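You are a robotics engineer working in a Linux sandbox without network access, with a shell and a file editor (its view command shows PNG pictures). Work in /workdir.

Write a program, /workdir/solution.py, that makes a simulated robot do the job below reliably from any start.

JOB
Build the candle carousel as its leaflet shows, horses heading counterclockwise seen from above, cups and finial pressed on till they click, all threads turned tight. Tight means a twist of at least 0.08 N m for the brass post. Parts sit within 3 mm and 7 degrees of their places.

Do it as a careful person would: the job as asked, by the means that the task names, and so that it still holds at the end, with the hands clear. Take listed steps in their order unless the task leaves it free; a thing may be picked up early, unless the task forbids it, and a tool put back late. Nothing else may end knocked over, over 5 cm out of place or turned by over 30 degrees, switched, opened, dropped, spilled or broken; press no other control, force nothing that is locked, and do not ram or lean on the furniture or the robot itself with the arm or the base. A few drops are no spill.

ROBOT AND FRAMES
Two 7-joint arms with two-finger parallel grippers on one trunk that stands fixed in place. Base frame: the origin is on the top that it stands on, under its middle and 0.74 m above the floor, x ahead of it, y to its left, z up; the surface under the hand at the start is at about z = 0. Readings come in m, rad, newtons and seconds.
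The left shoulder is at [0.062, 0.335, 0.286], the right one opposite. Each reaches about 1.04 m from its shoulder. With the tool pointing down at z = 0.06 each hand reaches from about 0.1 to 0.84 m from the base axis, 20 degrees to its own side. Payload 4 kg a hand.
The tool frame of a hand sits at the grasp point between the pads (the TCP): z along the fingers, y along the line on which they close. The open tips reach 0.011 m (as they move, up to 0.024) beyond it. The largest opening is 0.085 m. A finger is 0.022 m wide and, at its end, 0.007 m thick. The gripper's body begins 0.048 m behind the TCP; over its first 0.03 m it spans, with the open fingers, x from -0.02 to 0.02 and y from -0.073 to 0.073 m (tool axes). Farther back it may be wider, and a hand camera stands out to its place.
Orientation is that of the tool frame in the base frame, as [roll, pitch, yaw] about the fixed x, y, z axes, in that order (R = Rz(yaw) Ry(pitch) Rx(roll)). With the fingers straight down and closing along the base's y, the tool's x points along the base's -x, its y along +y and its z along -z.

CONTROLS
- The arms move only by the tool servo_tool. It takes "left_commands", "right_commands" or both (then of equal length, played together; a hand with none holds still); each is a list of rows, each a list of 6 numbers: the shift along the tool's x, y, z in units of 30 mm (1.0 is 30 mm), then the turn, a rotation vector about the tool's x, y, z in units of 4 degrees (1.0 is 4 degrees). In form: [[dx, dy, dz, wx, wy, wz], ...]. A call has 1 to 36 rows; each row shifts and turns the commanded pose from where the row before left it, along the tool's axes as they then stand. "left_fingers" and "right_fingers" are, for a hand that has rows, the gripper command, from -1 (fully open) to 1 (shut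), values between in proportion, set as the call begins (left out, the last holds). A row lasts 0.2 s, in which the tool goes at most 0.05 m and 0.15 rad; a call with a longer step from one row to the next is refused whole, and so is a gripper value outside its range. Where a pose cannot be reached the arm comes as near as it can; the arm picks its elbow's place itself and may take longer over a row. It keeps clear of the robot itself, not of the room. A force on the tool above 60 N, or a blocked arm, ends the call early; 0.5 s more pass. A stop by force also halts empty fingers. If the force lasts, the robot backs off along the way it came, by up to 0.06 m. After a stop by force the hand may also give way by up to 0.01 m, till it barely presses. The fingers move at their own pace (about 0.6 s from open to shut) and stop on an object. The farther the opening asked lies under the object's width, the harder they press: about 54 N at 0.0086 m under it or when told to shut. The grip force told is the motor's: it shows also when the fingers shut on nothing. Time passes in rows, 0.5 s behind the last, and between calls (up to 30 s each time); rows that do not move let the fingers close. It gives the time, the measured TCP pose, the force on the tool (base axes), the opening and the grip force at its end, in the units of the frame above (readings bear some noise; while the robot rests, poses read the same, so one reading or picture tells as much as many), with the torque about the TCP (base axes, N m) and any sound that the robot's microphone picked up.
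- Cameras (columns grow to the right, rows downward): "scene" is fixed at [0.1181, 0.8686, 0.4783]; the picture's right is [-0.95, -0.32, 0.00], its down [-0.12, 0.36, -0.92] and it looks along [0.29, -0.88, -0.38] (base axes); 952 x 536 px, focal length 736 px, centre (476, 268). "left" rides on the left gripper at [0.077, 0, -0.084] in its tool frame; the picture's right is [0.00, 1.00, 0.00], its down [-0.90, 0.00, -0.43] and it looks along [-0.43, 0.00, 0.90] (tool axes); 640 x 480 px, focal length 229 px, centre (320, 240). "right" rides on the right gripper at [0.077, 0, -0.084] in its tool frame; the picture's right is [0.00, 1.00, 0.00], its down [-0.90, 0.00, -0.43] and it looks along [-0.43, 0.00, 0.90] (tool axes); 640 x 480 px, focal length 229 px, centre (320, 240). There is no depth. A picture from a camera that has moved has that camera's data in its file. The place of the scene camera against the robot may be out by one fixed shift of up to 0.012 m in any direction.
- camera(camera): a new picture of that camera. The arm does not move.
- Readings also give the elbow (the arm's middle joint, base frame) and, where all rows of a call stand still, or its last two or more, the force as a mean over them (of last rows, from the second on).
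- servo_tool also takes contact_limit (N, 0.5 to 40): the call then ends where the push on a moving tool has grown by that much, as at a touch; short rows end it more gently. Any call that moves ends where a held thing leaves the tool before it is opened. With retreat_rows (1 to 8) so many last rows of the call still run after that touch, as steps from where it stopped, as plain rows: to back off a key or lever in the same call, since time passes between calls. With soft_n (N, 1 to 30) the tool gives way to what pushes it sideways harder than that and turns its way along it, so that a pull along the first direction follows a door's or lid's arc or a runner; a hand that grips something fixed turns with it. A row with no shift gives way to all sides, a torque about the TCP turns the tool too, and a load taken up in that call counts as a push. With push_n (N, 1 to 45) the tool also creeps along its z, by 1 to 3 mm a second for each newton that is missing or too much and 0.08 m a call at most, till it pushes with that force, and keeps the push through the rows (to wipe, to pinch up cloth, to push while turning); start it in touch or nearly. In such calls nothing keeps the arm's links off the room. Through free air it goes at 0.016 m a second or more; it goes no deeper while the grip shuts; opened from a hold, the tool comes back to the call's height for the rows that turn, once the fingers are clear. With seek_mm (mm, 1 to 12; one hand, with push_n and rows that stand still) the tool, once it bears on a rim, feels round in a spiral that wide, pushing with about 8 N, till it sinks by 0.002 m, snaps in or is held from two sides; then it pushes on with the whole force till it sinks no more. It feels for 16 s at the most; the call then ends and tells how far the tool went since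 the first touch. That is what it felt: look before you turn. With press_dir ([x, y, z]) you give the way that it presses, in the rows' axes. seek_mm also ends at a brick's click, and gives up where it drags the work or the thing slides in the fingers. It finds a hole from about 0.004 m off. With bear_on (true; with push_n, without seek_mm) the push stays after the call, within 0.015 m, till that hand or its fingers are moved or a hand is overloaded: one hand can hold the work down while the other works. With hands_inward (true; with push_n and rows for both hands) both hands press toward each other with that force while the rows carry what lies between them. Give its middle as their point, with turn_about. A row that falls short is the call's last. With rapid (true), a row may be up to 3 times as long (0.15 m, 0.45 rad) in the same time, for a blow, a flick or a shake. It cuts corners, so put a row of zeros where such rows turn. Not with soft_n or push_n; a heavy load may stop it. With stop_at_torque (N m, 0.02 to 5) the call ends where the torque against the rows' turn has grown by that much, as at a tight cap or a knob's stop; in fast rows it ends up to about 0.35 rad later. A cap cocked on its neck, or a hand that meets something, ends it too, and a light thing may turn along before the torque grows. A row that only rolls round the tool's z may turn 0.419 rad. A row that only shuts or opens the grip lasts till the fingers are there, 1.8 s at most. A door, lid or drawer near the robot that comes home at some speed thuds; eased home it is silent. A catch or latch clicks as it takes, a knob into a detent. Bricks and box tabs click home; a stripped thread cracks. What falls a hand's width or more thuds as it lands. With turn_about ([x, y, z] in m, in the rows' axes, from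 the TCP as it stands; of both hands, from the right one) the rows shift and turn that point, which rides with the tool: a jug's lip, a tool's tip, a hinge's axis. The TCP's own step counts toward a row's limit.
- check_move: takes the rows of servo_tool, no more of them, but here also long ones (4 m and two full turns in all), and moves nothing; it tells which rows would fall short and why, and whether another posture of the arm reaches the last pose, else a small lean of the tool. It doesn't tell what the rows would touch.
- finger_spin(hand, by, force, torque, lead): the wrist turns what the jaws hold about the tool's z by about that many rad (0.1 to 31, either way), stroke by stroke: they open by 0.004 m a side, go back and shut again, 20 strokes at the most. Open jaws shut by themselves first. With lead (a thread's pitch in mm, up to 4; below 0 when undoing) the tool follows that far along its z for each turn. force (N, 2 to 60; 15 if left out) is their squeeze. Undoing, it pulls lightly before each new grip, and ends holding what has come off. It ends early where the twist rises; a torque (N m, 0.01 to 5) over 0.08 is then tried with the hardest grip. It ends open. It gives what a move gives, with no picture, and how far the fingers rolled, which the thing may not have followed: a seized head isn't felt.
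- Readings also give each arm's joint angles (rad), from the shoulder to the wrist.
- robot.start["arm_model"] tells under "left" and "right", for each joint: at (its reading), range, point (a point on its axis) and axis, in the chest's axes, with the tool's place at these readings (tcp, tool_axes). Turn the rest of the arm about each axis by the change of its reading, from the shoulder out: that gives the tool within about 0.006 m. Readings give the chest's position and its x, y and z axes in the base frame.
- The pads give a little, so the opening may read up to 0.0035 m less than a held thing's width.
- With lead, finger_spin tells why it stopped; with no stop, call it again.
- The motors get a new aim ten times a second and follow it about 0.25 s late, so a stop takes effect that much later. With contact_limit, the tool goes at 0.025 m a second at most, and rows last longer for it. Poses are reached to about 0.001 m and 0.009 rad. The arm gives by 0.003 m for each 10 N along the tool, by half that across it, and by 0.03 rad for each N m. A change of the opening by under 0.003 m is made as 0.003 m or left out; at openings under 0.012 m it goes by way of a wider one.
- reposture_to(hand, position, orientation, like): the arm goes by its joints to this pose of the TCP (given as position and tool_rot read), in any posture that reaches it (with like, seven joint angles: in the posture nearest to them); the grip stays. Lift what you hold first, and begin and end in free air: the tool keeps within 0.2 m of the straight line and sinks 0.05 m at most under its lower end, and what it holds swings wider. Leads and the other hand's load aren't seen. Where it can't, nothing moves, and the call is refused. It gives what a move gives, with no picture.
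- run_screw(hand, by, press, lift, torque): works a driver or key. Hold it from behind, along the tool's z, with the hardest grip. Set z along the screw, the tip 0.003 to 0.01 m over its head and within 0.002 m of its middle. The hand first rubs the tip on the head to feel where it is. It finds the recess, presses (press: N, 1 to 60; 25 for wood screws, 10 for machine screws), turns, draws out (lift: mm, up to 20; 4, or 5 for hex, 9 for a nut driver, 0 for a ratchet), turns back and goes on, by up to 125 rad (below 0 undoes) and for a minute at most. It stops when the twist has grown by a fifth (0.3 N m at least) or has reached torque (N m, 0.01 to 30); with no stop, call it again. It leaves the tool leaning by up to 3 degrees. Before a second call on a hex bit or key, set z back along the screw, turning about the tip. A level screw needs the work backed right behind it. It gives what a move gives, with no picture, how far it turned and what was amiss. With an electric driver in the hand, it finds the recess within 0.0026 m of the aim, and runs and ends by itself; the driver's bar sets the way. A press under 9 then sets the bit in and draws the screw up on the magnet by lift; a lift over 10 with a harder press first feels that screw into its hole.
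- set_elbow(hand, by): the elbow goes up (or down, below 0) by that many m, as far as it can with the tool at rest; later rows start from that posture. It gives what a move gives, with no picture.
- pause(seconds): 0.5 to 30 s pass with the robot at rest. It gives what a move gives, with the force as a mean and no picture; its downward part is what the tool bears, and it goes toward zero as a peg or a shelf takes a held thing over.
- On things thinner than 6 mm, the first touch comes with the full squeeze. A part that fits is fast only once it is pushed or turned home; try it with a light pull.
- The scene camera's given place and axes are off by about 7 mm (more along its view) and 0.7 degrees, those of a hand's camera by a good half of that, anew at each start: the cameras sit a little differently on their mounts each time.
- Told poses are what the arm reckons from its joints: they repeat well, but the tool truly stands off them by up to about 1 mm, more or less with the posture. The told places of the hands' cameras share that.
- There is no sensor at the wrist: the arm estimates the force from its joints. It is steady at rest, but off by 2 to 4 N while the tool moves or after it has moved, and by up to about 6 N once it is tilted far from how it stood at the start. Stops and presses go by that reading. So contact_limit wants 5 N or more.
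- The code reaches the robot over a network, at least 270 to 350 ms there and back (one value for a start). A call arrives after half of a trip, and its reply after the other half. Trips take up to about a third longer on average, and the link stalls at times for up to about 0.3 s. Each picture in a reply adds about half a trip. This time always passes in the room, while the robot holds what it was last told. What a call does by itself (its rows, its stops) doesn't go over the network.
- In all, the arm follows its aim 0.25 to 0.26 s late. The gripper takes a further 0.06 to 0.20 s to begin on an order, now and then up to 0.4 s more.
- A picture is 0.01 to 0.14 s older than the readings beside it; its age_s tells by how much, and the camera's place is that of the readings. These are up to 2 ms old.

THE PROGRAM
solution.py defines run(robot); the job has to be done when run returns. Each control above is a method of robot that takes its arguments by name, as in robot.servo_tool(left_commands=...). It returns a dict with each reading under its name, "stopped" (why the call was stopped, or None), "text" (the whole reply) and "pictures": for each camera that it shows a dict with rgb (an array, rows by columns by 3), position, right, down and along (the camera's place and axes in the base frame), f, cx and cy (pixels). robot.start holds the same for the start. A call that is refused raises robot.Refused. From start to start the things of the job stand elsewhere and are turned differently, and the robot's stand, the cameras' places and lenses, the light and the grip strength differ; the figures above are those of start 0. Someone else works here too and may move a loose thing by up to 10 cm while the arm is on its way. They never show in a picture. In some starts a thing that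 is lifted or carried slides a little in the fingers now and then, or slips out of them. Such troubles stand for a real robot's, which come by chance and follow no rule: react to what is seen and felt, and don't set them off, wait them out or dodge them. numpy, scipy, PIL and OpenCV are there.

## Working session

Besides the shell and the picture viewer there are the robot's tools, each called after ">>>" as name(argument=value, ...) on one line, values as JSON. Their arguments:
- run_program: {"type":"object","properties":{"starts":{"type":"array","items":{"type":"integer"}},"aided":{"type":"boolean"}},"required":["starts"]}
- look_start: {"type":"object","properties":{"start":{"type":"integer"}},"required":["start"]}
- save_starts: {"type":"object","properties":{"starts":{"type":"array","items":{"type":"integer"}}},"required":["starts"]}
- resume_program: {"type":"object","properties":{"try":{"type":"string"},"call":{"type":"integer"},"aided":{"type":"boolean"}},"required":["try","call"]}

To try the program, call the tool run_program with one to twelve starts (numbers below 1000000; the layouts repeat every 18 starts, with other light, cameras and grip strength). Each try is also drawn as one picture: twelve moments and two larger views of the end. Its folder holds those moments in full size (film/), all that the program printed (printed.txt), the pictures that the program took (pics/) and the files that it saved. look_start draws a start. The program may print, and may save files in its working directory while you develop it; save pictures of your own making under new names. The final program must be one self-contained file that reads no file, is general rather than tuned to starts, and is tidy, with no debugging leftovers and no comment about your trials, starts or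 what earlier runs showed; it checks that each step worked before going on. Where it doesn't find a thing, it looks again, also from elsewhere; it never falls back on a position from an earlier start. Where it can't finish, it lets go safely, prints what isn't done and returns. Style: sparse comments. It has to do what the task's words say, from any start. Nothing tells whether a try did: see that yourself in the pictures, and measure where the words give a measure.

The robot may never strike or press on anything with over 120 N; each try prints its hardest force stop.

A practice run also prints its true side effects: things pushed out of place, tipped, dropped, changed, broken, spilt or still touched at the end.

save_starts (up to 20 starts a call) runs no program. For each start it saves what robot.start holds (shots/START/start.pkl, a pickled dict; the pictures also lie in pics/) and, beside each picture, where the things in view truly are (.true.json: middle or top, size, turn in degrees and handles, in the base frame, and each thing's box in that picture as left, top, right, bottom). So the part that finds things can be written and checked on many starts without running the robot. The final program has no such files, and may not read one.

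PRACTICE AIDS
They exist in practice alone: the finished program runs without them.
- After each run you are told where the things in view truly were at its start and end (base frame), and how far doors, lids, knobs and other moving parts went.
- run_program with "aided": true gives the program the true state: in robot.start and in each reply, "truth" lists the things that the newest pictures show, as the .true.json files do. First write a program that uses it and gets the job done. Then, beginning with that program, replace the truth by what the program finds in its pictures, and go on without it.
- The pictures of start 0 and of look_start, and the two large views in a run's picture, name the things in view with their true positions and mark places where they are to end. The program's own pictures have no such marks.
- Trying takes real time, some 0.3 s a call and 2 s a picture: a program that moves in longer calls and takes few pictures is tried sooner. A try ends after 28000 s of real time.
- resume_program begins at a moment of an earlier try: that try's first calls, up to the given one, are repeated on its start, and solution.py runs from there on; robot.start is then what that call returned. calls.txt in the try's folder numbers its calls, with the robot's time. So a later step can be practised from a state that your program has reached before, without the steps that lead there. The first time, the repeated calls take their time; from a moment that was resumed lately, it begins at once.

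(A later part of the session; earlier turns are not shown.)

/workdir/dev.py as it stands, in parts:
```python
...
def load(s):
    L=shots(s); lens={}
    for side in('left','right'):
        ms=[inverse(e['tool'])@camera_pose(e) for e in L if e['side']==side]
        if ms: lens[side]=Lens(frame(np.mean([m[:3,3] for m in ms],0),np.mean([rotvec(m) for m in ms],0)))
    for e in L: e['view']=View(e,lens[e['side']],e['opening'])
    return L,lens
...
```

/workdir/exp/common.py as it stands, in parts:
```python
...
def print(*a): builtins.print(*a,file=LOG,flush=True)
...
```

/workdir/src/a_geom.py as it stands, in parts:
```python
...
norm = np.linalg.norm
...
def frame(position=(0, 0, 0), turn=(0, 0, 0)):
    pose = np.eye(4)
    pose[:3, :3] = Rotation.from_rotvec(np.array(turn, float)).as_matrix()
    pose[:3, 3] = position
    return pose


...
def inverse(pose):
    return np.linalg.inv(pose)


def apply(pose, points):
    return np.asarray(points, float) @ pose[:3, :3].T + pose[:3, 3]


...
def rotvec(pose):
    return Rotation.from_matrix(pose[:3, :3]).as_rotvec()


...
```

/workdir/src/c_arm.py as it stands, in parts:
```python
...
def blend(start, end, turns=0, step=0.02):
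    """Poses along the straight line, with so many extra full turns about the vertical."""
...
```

```bash
cd /workdir && cat exp/common.py exp/collect.py exp/horse.py exp/cups.py exp/tt.py exp/post.py; python3 -c "
import pickle
T=pickle.load(open('truth.pkl','rb'))
for t in T[0]: print(t)
"
```

```text
import pickle,builtins,re
LOG=open('log.txt','w')
np.set_printoptions(suppress=True,linewidth=200)
def print(*a): builtins.print(*a,file=LOG,flush=True)
class X:
    def __init__(s,robot):
        s.robot=robot; s.rd=dict(robot.start); 
        if 'arm_model' not in robot.start: robot.start.update({k:v for k,v in pickle.load(open('/workdir/shots/0/start.pkl','rb')).items() if k=='arm_model'})
        s.L,s.R=[Arm(robot,k,s.rd) for k in('left','right')]; s.shots=[]
    def park(s,a,first=False):
        a.line(shifted(a.pose,(0,0,0.36-a.pose[2,3])),step=0.04)
        a.reposture(tool_pose((0.3,0.6*a.sign,0.36),rad(45)*a.sign))
    def move(s,a,goal,step=0.04,**o):
        best=None
        for k in (0,1,-1):
            path=blend(a.pose,goal,k,step=step)
            ang=a.posture([a.pose]+path)[2]
            q7=float(a.reading('joint angles')[6])*a.sign
            end=q7+np.unwrap(ang[:,2])[-1]-ang[0,2]
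            if best is None or abs(end)<best[0]: best=(abs(end),path)
        r=a.servo(best[1],**o)
        if r['stopped'] or norm(a.pose[:3,3]-goal[:3,3])>0.003: print('MOVE',np.round(goal[:3,3],3),np.round(a.pose[:3,3],3),r['stopped'])
        return r
    def over(s,a,goal,z=0.26):
        if a.pose[2,3]<z-0.005: a.line(shifted(a.pose,(0,0,z-a.pose[2,3])))
        s.move(a,shifted(goal,(0,0,z-goal[2,3])))
    def exact(s,a,goal):
        a.servo(blend(a.pose,goal,step=0.02)+[goal])
        for i in range(2):
            if norm(a.pose[:3,3]-goal[:3,3])<0.0004: break
            a.line(shifted(a.pose,goal[:3,3]-a.pose[:3,3]))
    def pick(s,a,goal,w,pre=0.03):
        s.over(a,goal); a.servo(blend(a.pose,shifted(goal,(0,0,0.03)),step=0.03),opening=w+pre); s.exact(a,goal)
        r=a.servo([a.pose]*3,opening=w-0.009); s.say(a,r,'grip')
    def say(s,a,r,tag,full=False):
        print(tag,'t=%.1f'%r['time'],'p',np.round(a.pose[:3,3]*1000,1),'lean',np.round(np.degrees(lean_and_yaw(a.pose)[0][:2]),2),'F',a.reading('ft_force'),'M',a.reading('moment'),'w',a.opening,a.reading('grip_force'),'stop',(r['stopped'] or '')[:110],
              {k:v for k,v in r.items() if not k.startswith(('left_','right_','chest','stopped in','left joints','right joints')) and k not in('time','text','stopped','pictures','truth')})
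        if full: print('   TEXT',[l for l in r['text'].split('\n') if not l.startswith(('left_','right_','chest','time'))])
    def shot(s,a,tag='',show=()):
        r=s.robot.camera(camera=a.side); p=r['pictures'][a.side]
        s.shots.append(dict(side=a.side,tag=tag,tool=a.pose,opening=a.opening,truth=r.get('truth'),**{k:v for k,v in p.items() if k!='rgb'},png=cv2.imencode('.png',p['rgb'])[1]))
        pickle.dump(s.shots,open('shots.pkl','wb'))
        for t in r.get('truth') or []:
            if any(n in t['name'] for n in show): print('    truth',t['name'],t['centre'],t['foot_top_z'],'yaw',t['yaw'],'tilt',t['tilt'])
    def find(s,a,name,near,z=0.2,yaw=0):
        s.over(a,tool_pose((*near,z),yaw),max(z,0.26)); a.line(tool_pose((*near,z),yaw))
        s.shot(a,'find '+name); T=[t for t in s.shots[-1]['truth'] if name in t['name']]
        return min(T,key=lambda t:norm(np.array(t['centre'][:2])-near))
    def side(s,b,target,az,z=None,d=0.16,tilt=65,tag='side',show=()):
        p=np.array(target,float)-d*np.array([np.cos(az),np.sin(az),0])*np.sin(rad(tilt))+np.array([0,0,d*np.cos(rad(tilt))])
        g=tool_pose(p,az,rad(tilt)); s.move(b,g); s.shot(b,tag,show)

import pickle,builtins
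LOG=open('log.txt','w')
def print(*a): builtins.print(*a,file=LOG,flush=True)
def run(robot):
    rd=dict(robot.start); arms={s:Arm(robot,s,rd) for s in('left','right')}
    log=[]
    def move(a,goal):
        best=None
        for k in (0,1,-1):
            path=blend(a.pose,goal,k,step=0.04)
            ang=a.posture([a.pose]+path)[2]
            q7=float(a.reading('joint angles')[6])*a.sign
            end=q7+np.unwrap(ang[:,2])[-1]-ang[0,2]
            if best is None or abs(end)<best[0]: best=(abs(end),path)
        r=a.servo(best[1])
        e,w,ang,room=a.posture(a.pose)
        print(a.side,np.round(goal[:3,3],3),'err',np.round(norm(a.pose[:3,3]-goal[:3,3])*1000,1),'q',a.reading('joint angles'),'pred',np.round(ang[0],2),'elbow',np.round(e[0]-a.reading('elbow'),3),r['stopped'] or '')
    def shot(a,tag):
        r=robot.camera(camera=a.side); p=r['pictures'][a.side]
        log.append(dict(side=a.side,tag=tag,tool=a.pose,opening=a.opening,truth=r.get('truth'),**{k:v for k,v in p.items() if k!='rgb'},png=cv2.imencode('.png',p['rgb'])[1]))
    base=[t for t in robot.start['truth'] if t['name']=='carousel base'][0]['centre']
    for a in arms.values():
        a.line(shifted(a.pose,(0,0,0.36-a.pose[2,3])))
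    park=lambda a: tool_pose((0.3,0.6*a.sign,0.36),rad(45)*a.sign)
    for a in (arms['right'],arms['left']):
        a.reposture(park(a)); print(a.reading('joint angles'),np.round(a.plain_joints(park(a)),2))
    if robot.start['left_position'][1]<0.089 and robot.start['left_position'][1]>0.088:
        a=arms['left']; g=tool_pose((0.35,0.4,0.3),0.3)
        a.line(g,step=0.04)
        def e(): return np.round((a.pose[:3,3]-g[:3,3])*1000,1),np.round(np.degrees(rotvec(a.pose@inverse(g))),2)
        print('after move',e())
        for i in range(3): a.take(robot.servo_tool(left_commands=[[0]*6])); print('zero row',e())
        a.take(robot.pause(seconds=1)); print('pause',e())
        for i in range(4): a.line(g); print('correct',e())
        for i in range(6):
            g=shifted(g,(0.0005,0,0)); a.take(robot.servo_tool(left_commands=[[float(v) for v in np.r_[g[:3,:3].T@[0.0005,0,0]/0.03,0,0,0]]])); print('step',e())
        for i in range(4):
            g=shifted(g,(0,0.01*(-1)**i,-0.01)); a.servo(blend(a.pose,g,step=0.004)+[g]*2); print('slow',e())
    for a in arms.values():
        ys=(0.72,0.52,0.32,0.12) if a.sign>0 else (-0.62,-0.44,-0.26,-0.08)
        for y in ys: move(a,tool_pose((0.47,y,0.30),0)); shot(a,'survey')
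        for y in ys[::-1]: move(a,tool_pose((0.24,y,0.30),0)); shot(a,'survey')
        az=heading(np.array(base)-a.shoulder)
        d=norm((np.array(base)-a.shoulder)[:2])
        c=a.shoulder+np.array([np.cos(az),np.sin(az),0])*min(d,0.68)
        move(a,tool_pose((c[0]-0.03,c[1]-0.03*a.sign*0,0.24),az)) if d<0.68 else move(a,tool_pose((c[0]-0.03,c[1]-0.06,0.24),az))
        for yaw,z in ((-2.2,0.2),(-0.75,0.2),(0.75,0.2),(2.2,0.2)):
            if d>0.68: z=0.19
            move(a,tool_pose((c[0],c[1],z),az+yaw)); shot(a,'roll')
        if d<0.68:
            for yaw in (1.5,0,-1.5):
                move(a,tool_pose((c[0],c[1],0.13),az+yaw)); shot(a,'roll')
        for w in (0.05,0.02):
            a.servo([a.pose]*3,opening=w); shot(a,'fingers')
        a.line(shifted(a.pose,(0,-0.03*(d>0.68),0.24-a.pose[2,3])),opening=0.085)
        move(a,park(a))
    pickle.dump(log,open('shots.pkl','wb'))

def run(robot):
    x=X(robot); L,R=x.L,x.R
    B=np.array([0.348,-0.037]); 
    t=x.find(L,'horse',(0.259,0.245),0.2); H=upright((*t['centre'][:2],0),rad(t['yaw'])); print(t)
    G=tool_pose((-0.004,0,0.026),0,rad(50))@frame((0,0,-0.016))
    g=H@G
    x.over(L,g,0.26); L.servo(blend(L.pose,shifted(g,(0,0,0.06))),opening=0.035); x.shot(L,'horse pre',['horse']); x.exact(L,g)
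    r=L.servo([L.pose]*3,opening=0.003); x.say(L,r,'grip'); x.shot(L,'horse grip',['horse'])
    a=rad(66); P=upright((*(B+0.04*np.array([np.cos(a),np.sin(a)])),0.042),a+PI/2)
    g=P@G
    x.over(L,g,0.26); x.exact(L,shifted(g,(0,0,0.03))); x.shot(L,'horse above',['horse','turntable'])
    r=L.line(shifted(g,(0,0,-0.008)),step=0.003,contact_limit=6); x.say(L,r,'touch'); x.shot(L,'horse touch',['horse','turntable'])
    L.servo([L.pose]*3,opening=0.025); x.shot(L,'horse open',['horse','turntable']); L.line(shifted(L.pose,(0,0,0.15))); x.shot(L,'horse done',['horse','turntable'])
    x.move(L,tool_pose((*(B+(-0.07,0)),0.24),0)); x.shot(L,'top')

def run(robot):
    x=X(robot); L,R=x.L,x.R
    x.park(R); x.park(L)
    B=np.array([0.333,-0.03]); 
    cups=[(0.164,-0.183),(0.206,-0.272),(0.135,-0.005)]
    studs=[B+0.0601*np.array(v) for v in((1,1),(1,-1),(-1,-1))]
    for i,(c,s) in enumerate(zip(cups,studs)):
        x.pick(L,tool_pose((*c,0.033),0),0.021)
        x.over(L,tool_pose((*s,0.1),0),0.12)
        off=[(0,0),(0.002,0),(0,0.003)][i]
        x.exact(L,tool_pose((*(s+off),0.033+0.036),0)); x.shot(L,'cup above')
        r=L.line(tool_pose((*(s+off),0.033+0.012),0),step=0.003,contact_limit=6); x.say(L,r,'touch',True)
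        x.shot(L,'cup touch',['cup','base'])
        if i==0:
            for f in (10,20,30,40):
                r=L.servo([L.pose]*5,push_n=f); x.say(L,r,f'push{f}',True)
        else:
            r=L.servo([L.pose]*5,push_n=35,seek_mm=4); x.say(L,r,'seek',True)
        x.shot(L,'cup pushed',['cup','base'])
        r=L.line(shifted(L.pose,(0,0,0.002)),step=0.001); x.say(L,r,'ease')
        r=L.servo([L.pose]*3,opening=0.04); x.say(L,r,'open')
        L.line(shifted(L.pose,(0,0,0.04))); x.shot(L,'cup done',['cup','base'])

def run(robot):
    x=X(robot); L,R=x.L,x.R
    B=np.array([0.348,-0.037]); 
    t=x.find(L,'turntable',(0.392,0.383),0.26); c=t['centre'][:2]; print(c)
    x.pick(L,tool_pose((*c,0.122),0),0.022)
    x.shot(L,'tt gripped',['turntable'])
    x.over(L,tool_pose((*B,0.1),0),0.34); x.shot(L,'tt carried',['turntable','post'])
    o=B+(0.002,0)
    x.exact(L,tool_pose((*o,0.122+0.2),0)); x.shot(L,'tt above',['turntable'])
    r=L.line(tool_pose((*o,0.122+0.16),0),step=0.004,contact_limit=6); x.say(L,r,'touch')
    x.shot(L,'tt touch',['turntable','post','base'])
    if r['stopped']:
        r=L.servo([L.pose]*3,push_n=8,seek_mm=3); x.say(L,r,'seek')
        x.shot(L,'tt seek',['turntable','post','base'])
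    r=L.line(shifted(L.pose,(0,0,0.122+0.03-L.pose[2,3])),step=0.005,contact_limit=8,soft_n=2); x.say(L,r,'down')
    x.shot(L,'tt down',['turntable','post','base'])
    L.servo([L.pose]*3,opening=0.045); L.line(shifted(L.pose,(0,0,0.1))); x.shot(L,'tt done',['turntable','post','base'])

def run(robot):
    x=X(robot); L,R=x.L,x.R
    x.park(R); x.park(L)
    B=np.array([0.333,-0.03]); 
    t=x.find(L,'post',(0.502,0.236),0.26); c=t['centre'][:2]; print(c)
    x.pick(L,tool_pose((*c,0.137),0),0.012)
    x.shot(L,'post gripped',['post'])
    x.over(L,tool_pose((*B,0.1),0),0.3); x.shot(L,'post carried',['post'])
    x.exact(L,tool_pose((*(B+(0.0015,0)),0.137+0.038),0)); x.shot(L,'post above',['post'])
    r=L.line(tool_pose((*(B+(0.0015,0)),0.137+0.018),0),step=0.003,contact_limit=6); x.say(L,r,'touch')
    x.shot(L,'post touch',['post','base'])
    r=L.servo([L.pose]*3,push_n=10,seek_mm=4); x.say(L,r,'seek',True)
    x.shot(L,'post seek',['post','base'])
    for i in range(4):
        r=L.take(robot.finger_spin(hand='left',by=6.3,force=20,torque=0.12,lead=1.0)); x.say(L,r,'spin',True)
        x.shot(L,'post spin',['post','base'])
    L.servo([L.pose]*3,opening=0.04); L.line(shifted(L.pose,(0,0,0.1))); x.shot(L,'post done',['post','base'])
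{'name': 'carousel base', 'centre': [0.333, -0.03, 0.016], 'size': [0.212, 0.212, 0.032], 'yaw': -90.0, 'tilt': 0, 'foot_top_z': [0.0, 0.032]}
{'name': 'carousel turntable', 'centre': [0.392, 0.383, 0.067], 'size': [0.112, 0.112, 0.134], 'yaw': -85.0, 'tilt': 0, 'foot_top_z': [0.0, 0.134]}
{'name': 'carousel horse', 'centre': [0.115, 0.107, 0.029], 'size': [0.046, 0.014, 0.057], 'yaw': -131.0, 'tilt': 0, 'foot_top_z': [0.0, 0.057]}
{'name': 'carousel horse', 'centre': [0.259, 0.245, 0.029], 'size': [0.046, 0.014, 0.057], 'yaw': 148.0, 'tilt': 0, 'foot_top_z': [0.0, 0.057]}
{'name': 'carousel horse', 'centre': [0.174, 0.248, 0.029], 'size': [0.046, 0.014, 0.057], 'yaw': -86.0, 'tilt': 0, 'foot_top_z': [0.0, 0.057]}
{'name': 'striped canopy', 'centre': [0.387, 0.197, 0.021], 'size': [0.116, 0.116, 0.042], 'yaw': 53.0, 'tilt': 0, 'foot_top_z': [0.0, 0.042]}
{'name': 'wooden fan', 'centre': [0.433, -0.255, 0.013], 'size': [0.168, 0.168, 0.026], 'yaw': -80.0, 'tilt': 0, 'foot_top_z': [0.0, 0.026]}
{'name': 'short red candle', 'centre': [0.262, 0.138, 0.027], 'size': [0.014, 0.014, 0.053], 'yaw': 148.0, 'tilt': 0, 'foot_top_z': [0.0, 0.053]}
{'name': 'short red candle', 'centre': [0.478, 0.018, 0.027], 'size': [0.014, 0.014, 0.053], 'yaw': -32.0, 'tilt': 0, 'foot_top_z': [0.0, 0.053]}
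{'name': 'short red candle', 'centre': [0.196, -0.068, 0.027], 'size': [0.014, 0.014, 0.053], 'yaw': -175.0, 'tilt': 0, 'foot_top_z': [0.0, 0.053]}
{'name': 'short red candle', 'centre': [0.159, -0.06, 0.027], 'size': [0.014, 0.014, 0.053], 'yaw': 72.0, 'tilt': 0, 'foot_top_z': [0.0, 0.053]}
{'name': 'brass post', 'centre': [0.502, 0.236, 0.086], 'size': [0.029, 0.029, 0.172], 'yaw': 25.0, 'tilt': 0, 'foot_top_z': [0.0, 0.172]}
{'name': 'yellow finial', 'centre': [0.496, -0.045, 0.012], 'size': [0.024, 0.024, 0.04], 'yaw': 75.0, 'tilt': 88, 'foot_top_z': [-0.001, 0.025]}
{'name': 'candle cup', 'centre': [0.135, -0.005, 0.013], 'size': [0.034, 0.034, 0.026], 'yaw': 162.0, 'tilt': 0, 'foot_top_z': [0.0, 0.026]}
{'name': 'candle cup', 'centre': [0.164, -0.183, 0.013], 'size': [0.034, 0.034, 0.026], 'yaw': -58.0, 'tilt': 0, 'foot_top_z': [0.0, 0.026]}
{'name': 'candle cup', 'centre': [0.206, -0.272, 0.013], 'size': [0.034, 0.034, 0.026], 'yaw': -134.0, 'tilt': 0, 'foot_top_z': [0.0, 0.026]}
```

View /workdir/start0/pics/000_scene.png

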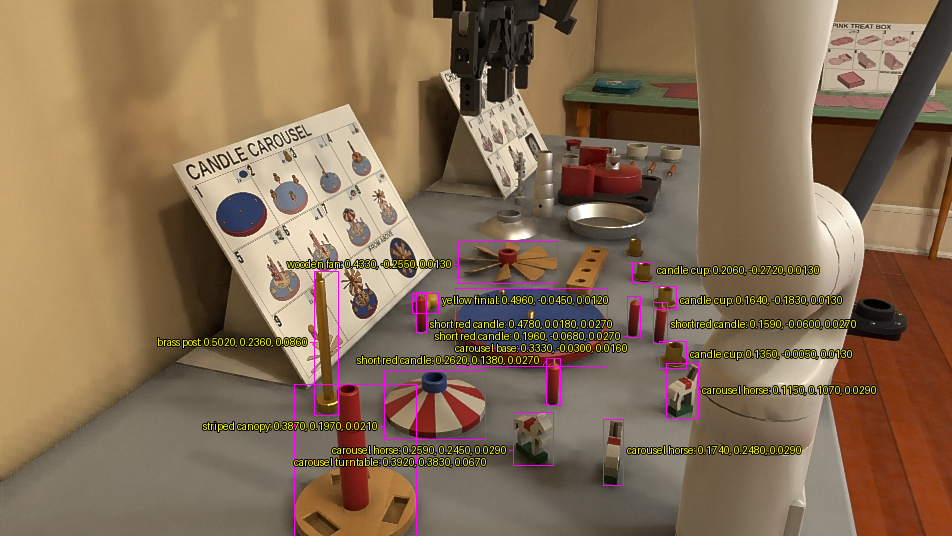

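```bash
cd /workdir && python3 -c "
import pickle,numpy as np
np.set_printoptions(suppress=True,precision=4,linewidth=200)
s=pickle.load(open('shots/0/start.pkl','rb'))
print(s.keys())
for k,v in s['arm_model'].items():
    print(k)
    if isinstance(v,dict):
        for a,b in v.items(): print('  ',a,b)
    else: print(v)
"; cat runs/008_start1/log.txt | cut -c1-190 | head -40; cat runs/015_start0/log.txt | cut -c1-250
```

```text
dict_keys(['stopped', 'text', 'time', 'left_position', 'left_tool_rot', 'left_ft_force', 'left_moment', 'left_width', 'left_grip_force', 'left_joint angles', 'left_elbow', 'right_position', 'right_tool_rot', 'right_ft_force', 'right_moment', 'right_width', 'right_grip_force', 'right_joint angles', 'right_elbow', 'chest position', 'chest axes', 'pictures', 'arm_model'])
left
   at [0.43406, 0.20298, -0.2885, 1.53292, 0.05794, 1.41354, 2.41536]
   range [[-3.05433, 3.05433], [-2.19911, 2.19911], [-3.05433, 3.05433], [0.03491, 2.53073], [-3.05433, 3.05433], [-2.04204, 2.04204], [-3.05433, 3.05433]]
   point [[0.06, 0.33, -0.1283], [0.0623, 0.3349, 0.0], [0.1034, 0.3228, 0.2061], [0.1377, 0.3002, 0.4125], [0.2875, 0.1587, 0.3804], [0.3656, 0.0891, 0.3638], [0.3656, 0.0889, 0.1964]]
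   axis [[0.0, 0.0, -1.0], [0.4205, 0.9073, 0.0], [0.1829, -0.0848, 0.9795], [0.656, 0.7526, -0.0574], [0.7387, -0.6557, -0.1561], [0.6638, 0.7479, -0.0001], [0.0004, -0.0005, -1.0]]
   slides [False, False, False, False, False, False, False]
   tcp [0.3656, 0.0889, 0.0543]
   tool_axes [[-1.0, -0.0003, -0.0004], [-0.0003, 1.0, -0.0005], [0.0004, -0.0005, -1.0]]
right
   at [-0.85242, 0.68644, -1.57865, 1.64427, 0.68766, 1.51809, 2.36963]
   range [[-3.05433, 3.05433], [-2.19911, 2.19911], [-3.05433, 3.05433], [0.03491, 2.53073], [-3.05433, 3.05433], [-2.04204, 2.04204], [-3.05433, 3.05433]]
   point [[0.06, -0.33, -0.1283], [0.056, -0.3335, 0.0], [0.1389, -0.4381, 0.1628], [0.2234, -0.5348, 0.3296], [0.3694, -0.3861, 0.3228], [0.4451, -0.3122, 0.3173], [0.4451, -0.312, 0.1499]]
   axis [[0.0, 0.0, 1.0], [0.7529, 0.6581, 0.0], [-0.4171, 0.4771, -0.7736], [-0.5151, 0.5772, 0.6337], [-0.7162, -0.696, 0.0518], [-0.6969, 0.7172, -0.0002], [-0.0008, -0.0005, 1.0]]
   slides [False, False, False, False, False, False, False]
   tcp [0.4452, -0.3119, 0.0078]
   tool_axes [[-1.0, 0.0009, -0.0008], [0.0009, 1.0, 0.0005], [0.0008, 0.0005, -1.0]]
[-0.768  0.112  0.091  1.569 -0.01   1.461  0.077] [-0.84  0.12  0.    1.56  0.    1.46  0.06]
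[-0.806  0.115  0.052  1.564 -0.01   1.463  0.073] [-0.84  0.12  0.    1.56  0.    1.46  0.06]
left [0.47 0.72 0.3 ] err 0.4 q [-0.813  0.644 -0.117  0.974  0.075  1.525  0.714] pred [0.01 1.53 0.75] elbow [ 0.014 -0.015  0.001] 
left [0.47 0.52 0.3 ] err 1.8 q [-0.553  0.356 -0.169  1.447  0.058  1.342  0.386] pred [-0.    1.34  0.44] elbow [ 0.009 -0.02   0.   ] 
left [0.47 0.32 0.3 ] err 1.6 q [-0.188  0.272 -0.271  1.573  0.072  1.307 -0.087] pred [-0.    1.31 -0.02] elbow [-0.002 -0.028  0.002] 
left [0.47 0.12 0.3 ] err 1.7 q [ 0.223  0.407 -0.382  1.403  0.154  1.363 -0.607] pred [ 0.    1.36 -0.48] elbow [-0.024 -0.04   0.004] 
left [0.24 0.12 0.3 ] err 1.4 q [ 0.323 -0.047 -0.501  1.923 -0.023  1.257 -0.817] pred [ 0.    1.26 -0.86] elbow [ 0.005  0.004 -0.   ] 
left [0.24 0.32 0.3 ] err 1.2 q [ 0.106 -0.305  0.047  2.128  0.007  1.314 -0.065] pred [-0.01  1.32 -0.04] elbow [-0.001 -0.013 -0.   ] 
left [0.24 0.52 0.3 ] err 2.5 q [-0.056 -0.141  0.667  1.979  0.094  1.278  0.688] pred [0.   1.27 0.81] elbow [ 0.03  -0.031  0.002] 
left [0.24 0.72 0.3 ] err 1.2 q [-0.518  0.372  0.892  1.546 -0.29   1.363  1.436] pred [0.   1.32 1.13] elbow [-0.081  0.027  0.012] 
left [0.303 0.17  0.24 ] err 2.6 q [ 0.459  0.052 -0.126  2.046  0.012  1.044 -0.063] pred [ 0.    1.04 -0.06] elbow [-0.005 -0.006  0.   ] 
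left [0.333 0.17  0.2  ] err 1.6 q [ 0.302  0.169 -0.253  2.058  0.052  0.918  2.152] pred [-0.    0.92  2.21] elbow [-0.011 -0.018  0.   ] 
left [0.333 0.17  0.2  ] err 0.5 q [ 0.463  0.162 -0.08   2.065  0.023  0.913  0.717] pred [0.01 0.91 0.73] elbow [-0.006 -0.009  0.   ] 
left [0.333 0.17  0.2  ] err 0.3 q [ 0.607  0.162  0.094  2.065 -0.021  0.92  -0.719] pred [-0.    0.92 -0.74] elbow [-0.  0. -0.] 
left [0.333 0.17  0.2  ] err 0.7 q [ 0.754  0.155  0.262  2.079 -0.054  0.909 -2.126] pred [-0.    0.91 -2.19] elbow [0.005 0.009 0.   ] 
left [0.333 0.17  0.13 ] err 0.4 q [ 0.668  0.3    0.171  2.183 -0.073  0.668 -1.415] pred [ 0.01  0.67 -1.51] elbow [0.005 0.01  0.001] 
left [0.333 0.17  0.13 ] err 0.7 q [ 0.367  0.305 -0.195  2.182  0.094  0.658 -0.098] pred [ 0.    0.66 -0.  ] elbow [-0.014 -0.021  0.   ] 
left [0.333 0.17  0.13 ] err 0.7 q [ 0.056  0.363 -0.586  2.169  0.305  0.686  1.185] pred [-0.01  0.66  1.52] elbow [-0.039 -0.06   0.008] 
left [0.3  0.6  0.36] err 1.1 q [-0.764  0.115  0.091  1.562 -0.005  1.464  0.068] pred [0.01 1.47 0.05] elbow [ 0.001 -0.002 -0.   ] 
right [ 0.47 -0.62  0.3 ] err 1.8 q [-0.712  0.489 -0.161  1.246  0.075  1.417  0.559] pred [ 0.    1.41 -0.62] elbow [0.014 0.021 0.001] 
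right [ 0.47 -0.44  0.3 ] err 0.2 q [-0.428  0.3   -0.223  1.534  0.072  1.314  0.188] pred [-0.01  1.31 -0.25] elbow [0.005 0.026 0.001] 
right [ 0.47 -0.26  0.3 ] err 1.2 q [-0.075  0.286 -0.323  1.559  0.091  1.311 -0.257] pred [0.   1.31 0.17] elbow [-0.007  0.033  0.002] 
right [ 0.47 -0.08  0.3 ] err 1.1 q [ 0.293  0.454 -0.401  1.332  0.173  1.391 -0.688] pred [0.   1.38 0.54] elbow [-0.03   0.042  0.005] 
right [ 0.24 -0.08  0.3 ] err 1.6 q [ 0.436  0.044 -0.522  1.845  0.021  1.258 -0.963] pred [0.   1.26 0.94] elbow [-0.01   0.007  0.   ] 
right [ 0.24 -0.26  0.3 ] err 1.9 q [ 0.197 -0.272 -0.11   2.101 -0.037  1.309 -0.293] pred [0.01 1.31 0.36] elbow [ 0.004 -0.012 -0.   ] 
right [ 0.24 -0.44  0.3 ] err 2.1 q [ 0.045 -0.265  0.442  2.077  0.119  1.307  0.346] pred [-0.    1.3  -0.54] elbow [0.028 0.059 0.003] 
right [ 0.24 -0.62  0.3 ] err 0.6 q [-0.183  0.11   0.932  1.806 -0.086  1.262  1.141] pred [-0.01  1.26 -1.01] elbow [-0.028 -0.016  0.002] 
right [0.303 0.17  0.24 ] err 4.5 q [ 0.942  0.66  -0.337  1.161  0.209  1.349 -0.19 ] pred [-0.    1.34  0.05] elbow [-0.046  0.019  0.006] 
right [0.333 0.17  0.2  ] err 1.3 q [ 1.164  0.705  0.19   1.189 -0.133  1.264 -2.103] pred [0.01 1.26 2.19] elbow [ 0.018 -0.011  0.001] 
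right [0.333 0.17  0.2  ] err 0.6 q [ 0.993  0.707 -0.15   1.185  0.105  1.257 -0.817] pred [-0.    1.25  0.75] elbow [-0.024  0.012  0.002] 
right [0.333 0.17  0.2  ] err 0.5 q [ 0.829  0.756 -0.497  1.176  0.353  1.292  0.515] pred [-0.01  1.26 -0.75] elbow [-0.069  0.031  0.014] 
right [0.333 0.17  0.2  ] err 0.6 q [ 0.691  0.838 -0.824  1.171  0.586  1.358  1.819] pred [ 0.01  1.25 -2.21] elbow [-0.113  0.045  0.037] 
right [0.333 0.17  0.13 ] err 0.7 q [ 0.75   0.869 -0.646  1.272  0.524  1.169  1.14 ] pred [-0.    1.08 -1.49] elbow [-0.098  0.045  0.028] 
right [0.333 0.17  0.13 ] err 1.1 q [ 0.922  0.791 -0.281  1.286  0.222  1.093 -0.152] pred [ 0.    1.08 -0.  ] elbow [-0.044  0.022  0.006] 
right [0.333 0.17  0.13 ] err 0.4 q [ 1.122  0.766  0.101  1.302 -0.079  1.073 -1.442] pred [0.   1.07 1.5 ] elbow [ 0.008 -0.005 -0.   ] 
right [ 0.3  -0.6   0.36] err 1.2 q [ 0.129  0.185  1.19   1.588 -0.175  1.487  0.288] pred [ 0.    1.47 -0.06] elbow [-0.052 -0.037  0.006] 
{'name': 'carousel horse', 'centre': [0.259, 0.245, 0.029], 'size': [0.046, 0.014, 0.057], 'yaw': 148.0, 'tilt': 0, 'foot_top_z': [0.0, 0.057]}
    truth carousel horse [0.115, 0.107, 0.029] [0.0, 0.057] yaw -131.0 tilt 0
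    truth carousel horse [0.259, 0.245, 0.029] [0.0, 0.057] yaw 148.0 tilt 0
    truth carousel horse [0.174, 0.248, 0.029] [0.0, 0.057] yaw -86.0 tilt 0
grip t=234.1 p [272.4 236.4  36.2] lean [26.4  42.08] F [-3.  -1.1  0.8] M [ 0.33 -0.29 -0.56] w 0.0118 44.1 stop  {}
    truth carousel horse [0.115, 0.107, 0.029] [0.0, 0.057] yaw -131.0 tilt 0
    truth carousel horse [0.259, 0.245, 0.029] [0.0, 0.057] yaw 148.0 tilt 0
    truth carousel horse [0.174, 0.248, 0.029] [0.0, 0.057] yaw -86.0 tilt 0
```

```bash
cd /workdir && export OMP_NUM_THREADS=1 OPENBLAS_NUM_THREADS=1 && cat > t8.py <<'EOF'
from dev import *
import re
np.set_printoptions(suppress=True,precision=2,linewidth=200)
st=pickle.load(open('shots/1/start.pkl','rb'))
class K:
    def __init__(s,m,chest):
        s.at=np.array(m['at']); s.pt=np.array(m['point'])+chest; s.ax=np.array(m['axis']); s.ax/=norm(s.ax,axis=1)[:,None]
        s.rng=np.array(m['range'])
        s.tool=frame(np.array(m['tcp'])+chest,Rotation.from_matrix(np.array(m['tool_axes']).T).as_rotvec())
    def fk(s,q):
        T=np.eye(4); P=[];A=[]
        for a,p,d in zip(s.ax,s.pt,q-s.at):
            P.append(apply(T,p));A.append(T[:3,:3]@a)
            M=frame(turn=a*d); M[:3,3]=p-M[:3,:3]@p; T=T@M
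        return T@s.tool,np.array(P),np.array(A)
    def step(s,q,goal,w=np.ones(7),lam=1e-4,rot=1):
        for i in range(3):
            T,P,A=s.fk(q); J=np.vstack([np.cross(A,T[:3,3]-P).T,rot*A.T])*w
            e=np.r_[goal[:3,3]-T[:3,3],rot*rotvec(goal@inverse(T))]
            q=q+w*(J.T@np.linalg.solve(J@J.T+lam*np.eye(6),e))
        return q
for side in('left','right'):
    k=K(st['arm_model'][side],np.array(st['chest position']))
    Q=[np.array(re.search(r' q \[(.*?)\]',l).group(1).split(),float) for l in open('runs/008_start1/log.txt') if l.startswith(side)]
    for a,b in zip(Q,Q[1:]):
        Ta,Tb=k.fk(a)[0],k.fk(b)[0]; best=None
        for t in(0,1,-1):
            q=a
            for p in blend(Ta,Tb,t,0.04): q=k.step(q,p)
            if best is None or norm(q-b)<norm(best-b): best=q
        print(side,b,best-b)
EOF
python3 t8.py
```

```text
left [-0.55  0.36 -0.17  1.45  0.06  1.34  0.39] [-0.01  0.   -0.01 -0.    0.    0.   -0.  ]
left [-0.19  0.27 -0.27  1.57  0.07  1.31 -0.09] [-0.01  0.   -0.01 -0.    0.    0.   -0.  ]
left [ 0.22  0.41 -0.38  1.4   0.15  1.36 -0.61] [ 0.01 -0.    0.02  0.   -0.01 -0.    0.01]
left [ 0.32 -0.05 -0.5   1.92 -0.02  1.26 -0.82] [-0.01 -0.   -0.01 -0.   -0.    0.    0.  ]
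left [ 0.11 -0.3   0.05  2.13  0.01  1.31 -0.07] [-0.01  0.   -0.01 -0.   -0.   -0.    0.01]
left [-0.06 -0.14  0.67  1.98  0.09  1.28  0.69] [ 0.02 -0.    0.02  0.    0.    0.   -0.  ]
left [-0.52  0.37  0.89  1.55 -0.29  1.36  1.44] [ 0.03  0.01  0.06  0.   -0.02  0.01  0.02]
left [ 0.46  0.05 -0.13  2.05  0.01  1.04 -0.06] [ 0.08 -0.    0.08  0.   -0.01 -0.    0.01]
left [ 0.3   0.17 -0.25  2.06  0.05  0.92  2.15] [-0.03  0.   -0.04 -0.    0.01  0.   -0.01]
left [ 0.46  0.16 -0.08  2.06  0.02  0.91  0.72] [ 0.02 -0.    0.02  0.   -0.   -0.    0.  ]
left [ 0.61  0.16  0.09  2.06 -0.02  0.92 -0.72] [ 0.01 -0.    0.02  0.   -0.    0.    0.  ]
left [ 0.75  0.15  0.26  2.08 -0.05  0.91 -2.13] [ 0.01  0.    0.01  0.   -0.    0.    0.  ]
left [ 0.67  0.3   0.17  2.18 -0.07  0.67 -1.42] [-0.03 -0.   -0.04 -0.    0.02 -0.   -0.02]
left [ 0.37  0.3  -0.2   2.18  0.09  0.66 -0.1 ] [ 0. -0.  0.  0. -0. -0.  0.]
left [ 0.06  0.36 -0.59  2.17  0.3   0.69  1.19] [ 0. -0.  0.  0. -0. -0.  0.]
left [-0.76  0.12  0.09  1.56 -0.01  1.46  0.07] [ 0.01 -0.    0.01  0.   -0.    0.    0.  ]
right [-0.43  0.3  -0.22  1.53  0.07  1.31  0.19] [-0.01  0.   -0.01 -0.    0.    0.   -0.  ]
right [-0.07  0.29 -0.32  1.56  0.09  1.31 -0.26] [-0.01  0.   -0.01 -0.    0.    0.   -0.  ]
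right [ 0.29  0.45 -0.4   1.33  0.17  1.39 -0.69] [ 0.01 -0.    0.02  0.   -0.01 -0.    0.01]
right [ 0.44  0.04 -0.52  1.84  0.02  1.26 -0.96] [-0.01  0.   -0.01 -0.    0.    0.   -0.  ]
right [ 0.2  -0.27 -0.11  2.1  -0.04  1.31 -0.29] [-0.01 -0.   -0.01 -0.   -0.    0.    0.  ]
right [ 0.04 -0.27  0.44  2.08  0.12  1.31  0.35] [ 0.01 -0.    0.01  0.    0.    0.   -0.  ]
right [-0.18  0.11  0.93  1.81 -0.09  1.26  1.14] [ 0.04  0.    0.05  0.   -0.01  0.    0.01]
right [ 0.94  0.66 -0.34  1.16  0.21  1.35 -0.19] [ 0.   -0.    0.01  0.   -0.01 -0.    0.  ]
right [ 1.16  0.7   0.19  1.19 -0.13  1.26 -2.1 ] [-0.   -0.   -0.01 -0.    0.   -0.   -0.  ]
right [ 0.99  0.71 -0.15  1.19  0.1   1.26 -0.82] [-0.  0. -0. -0.  0.  0. -0.]
right [ 0.83  0.76 -0.5   1.18  0.35  1.29  0.52] [-0.    0.   -0.01 -0.    0.    0.   -0.  ]
right [ 0.69  0.84 -0.82  1.17  0.59  1.36  1.82] [-0.    0.   -0.01 -0.    0.01  0.   -0.  ]
right [ 0.75  0.87 -0.65  1.27  0.52  1.17  1.14] [ 0.01 -0.    0.02  0.   -0.01 -0.    0.01]
right [ 0.92  0.79 -0.28  1.29  0.22  1.09 -0.15] [-0.    0.   -0.01 -0.    0.01  0.   -0.  ]
right [ 1.12  0.77  0.1   1.3  -0.08  1.07 -1.44] [-0. -0. -0. -0.  0. -0. -0.]
right [ 0.13  0.18  1.19  1.59 -0.17  1.49  0.29] [-0.04 -0.01 -0.06 -0.    0.02 -0.   -0.02]
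```

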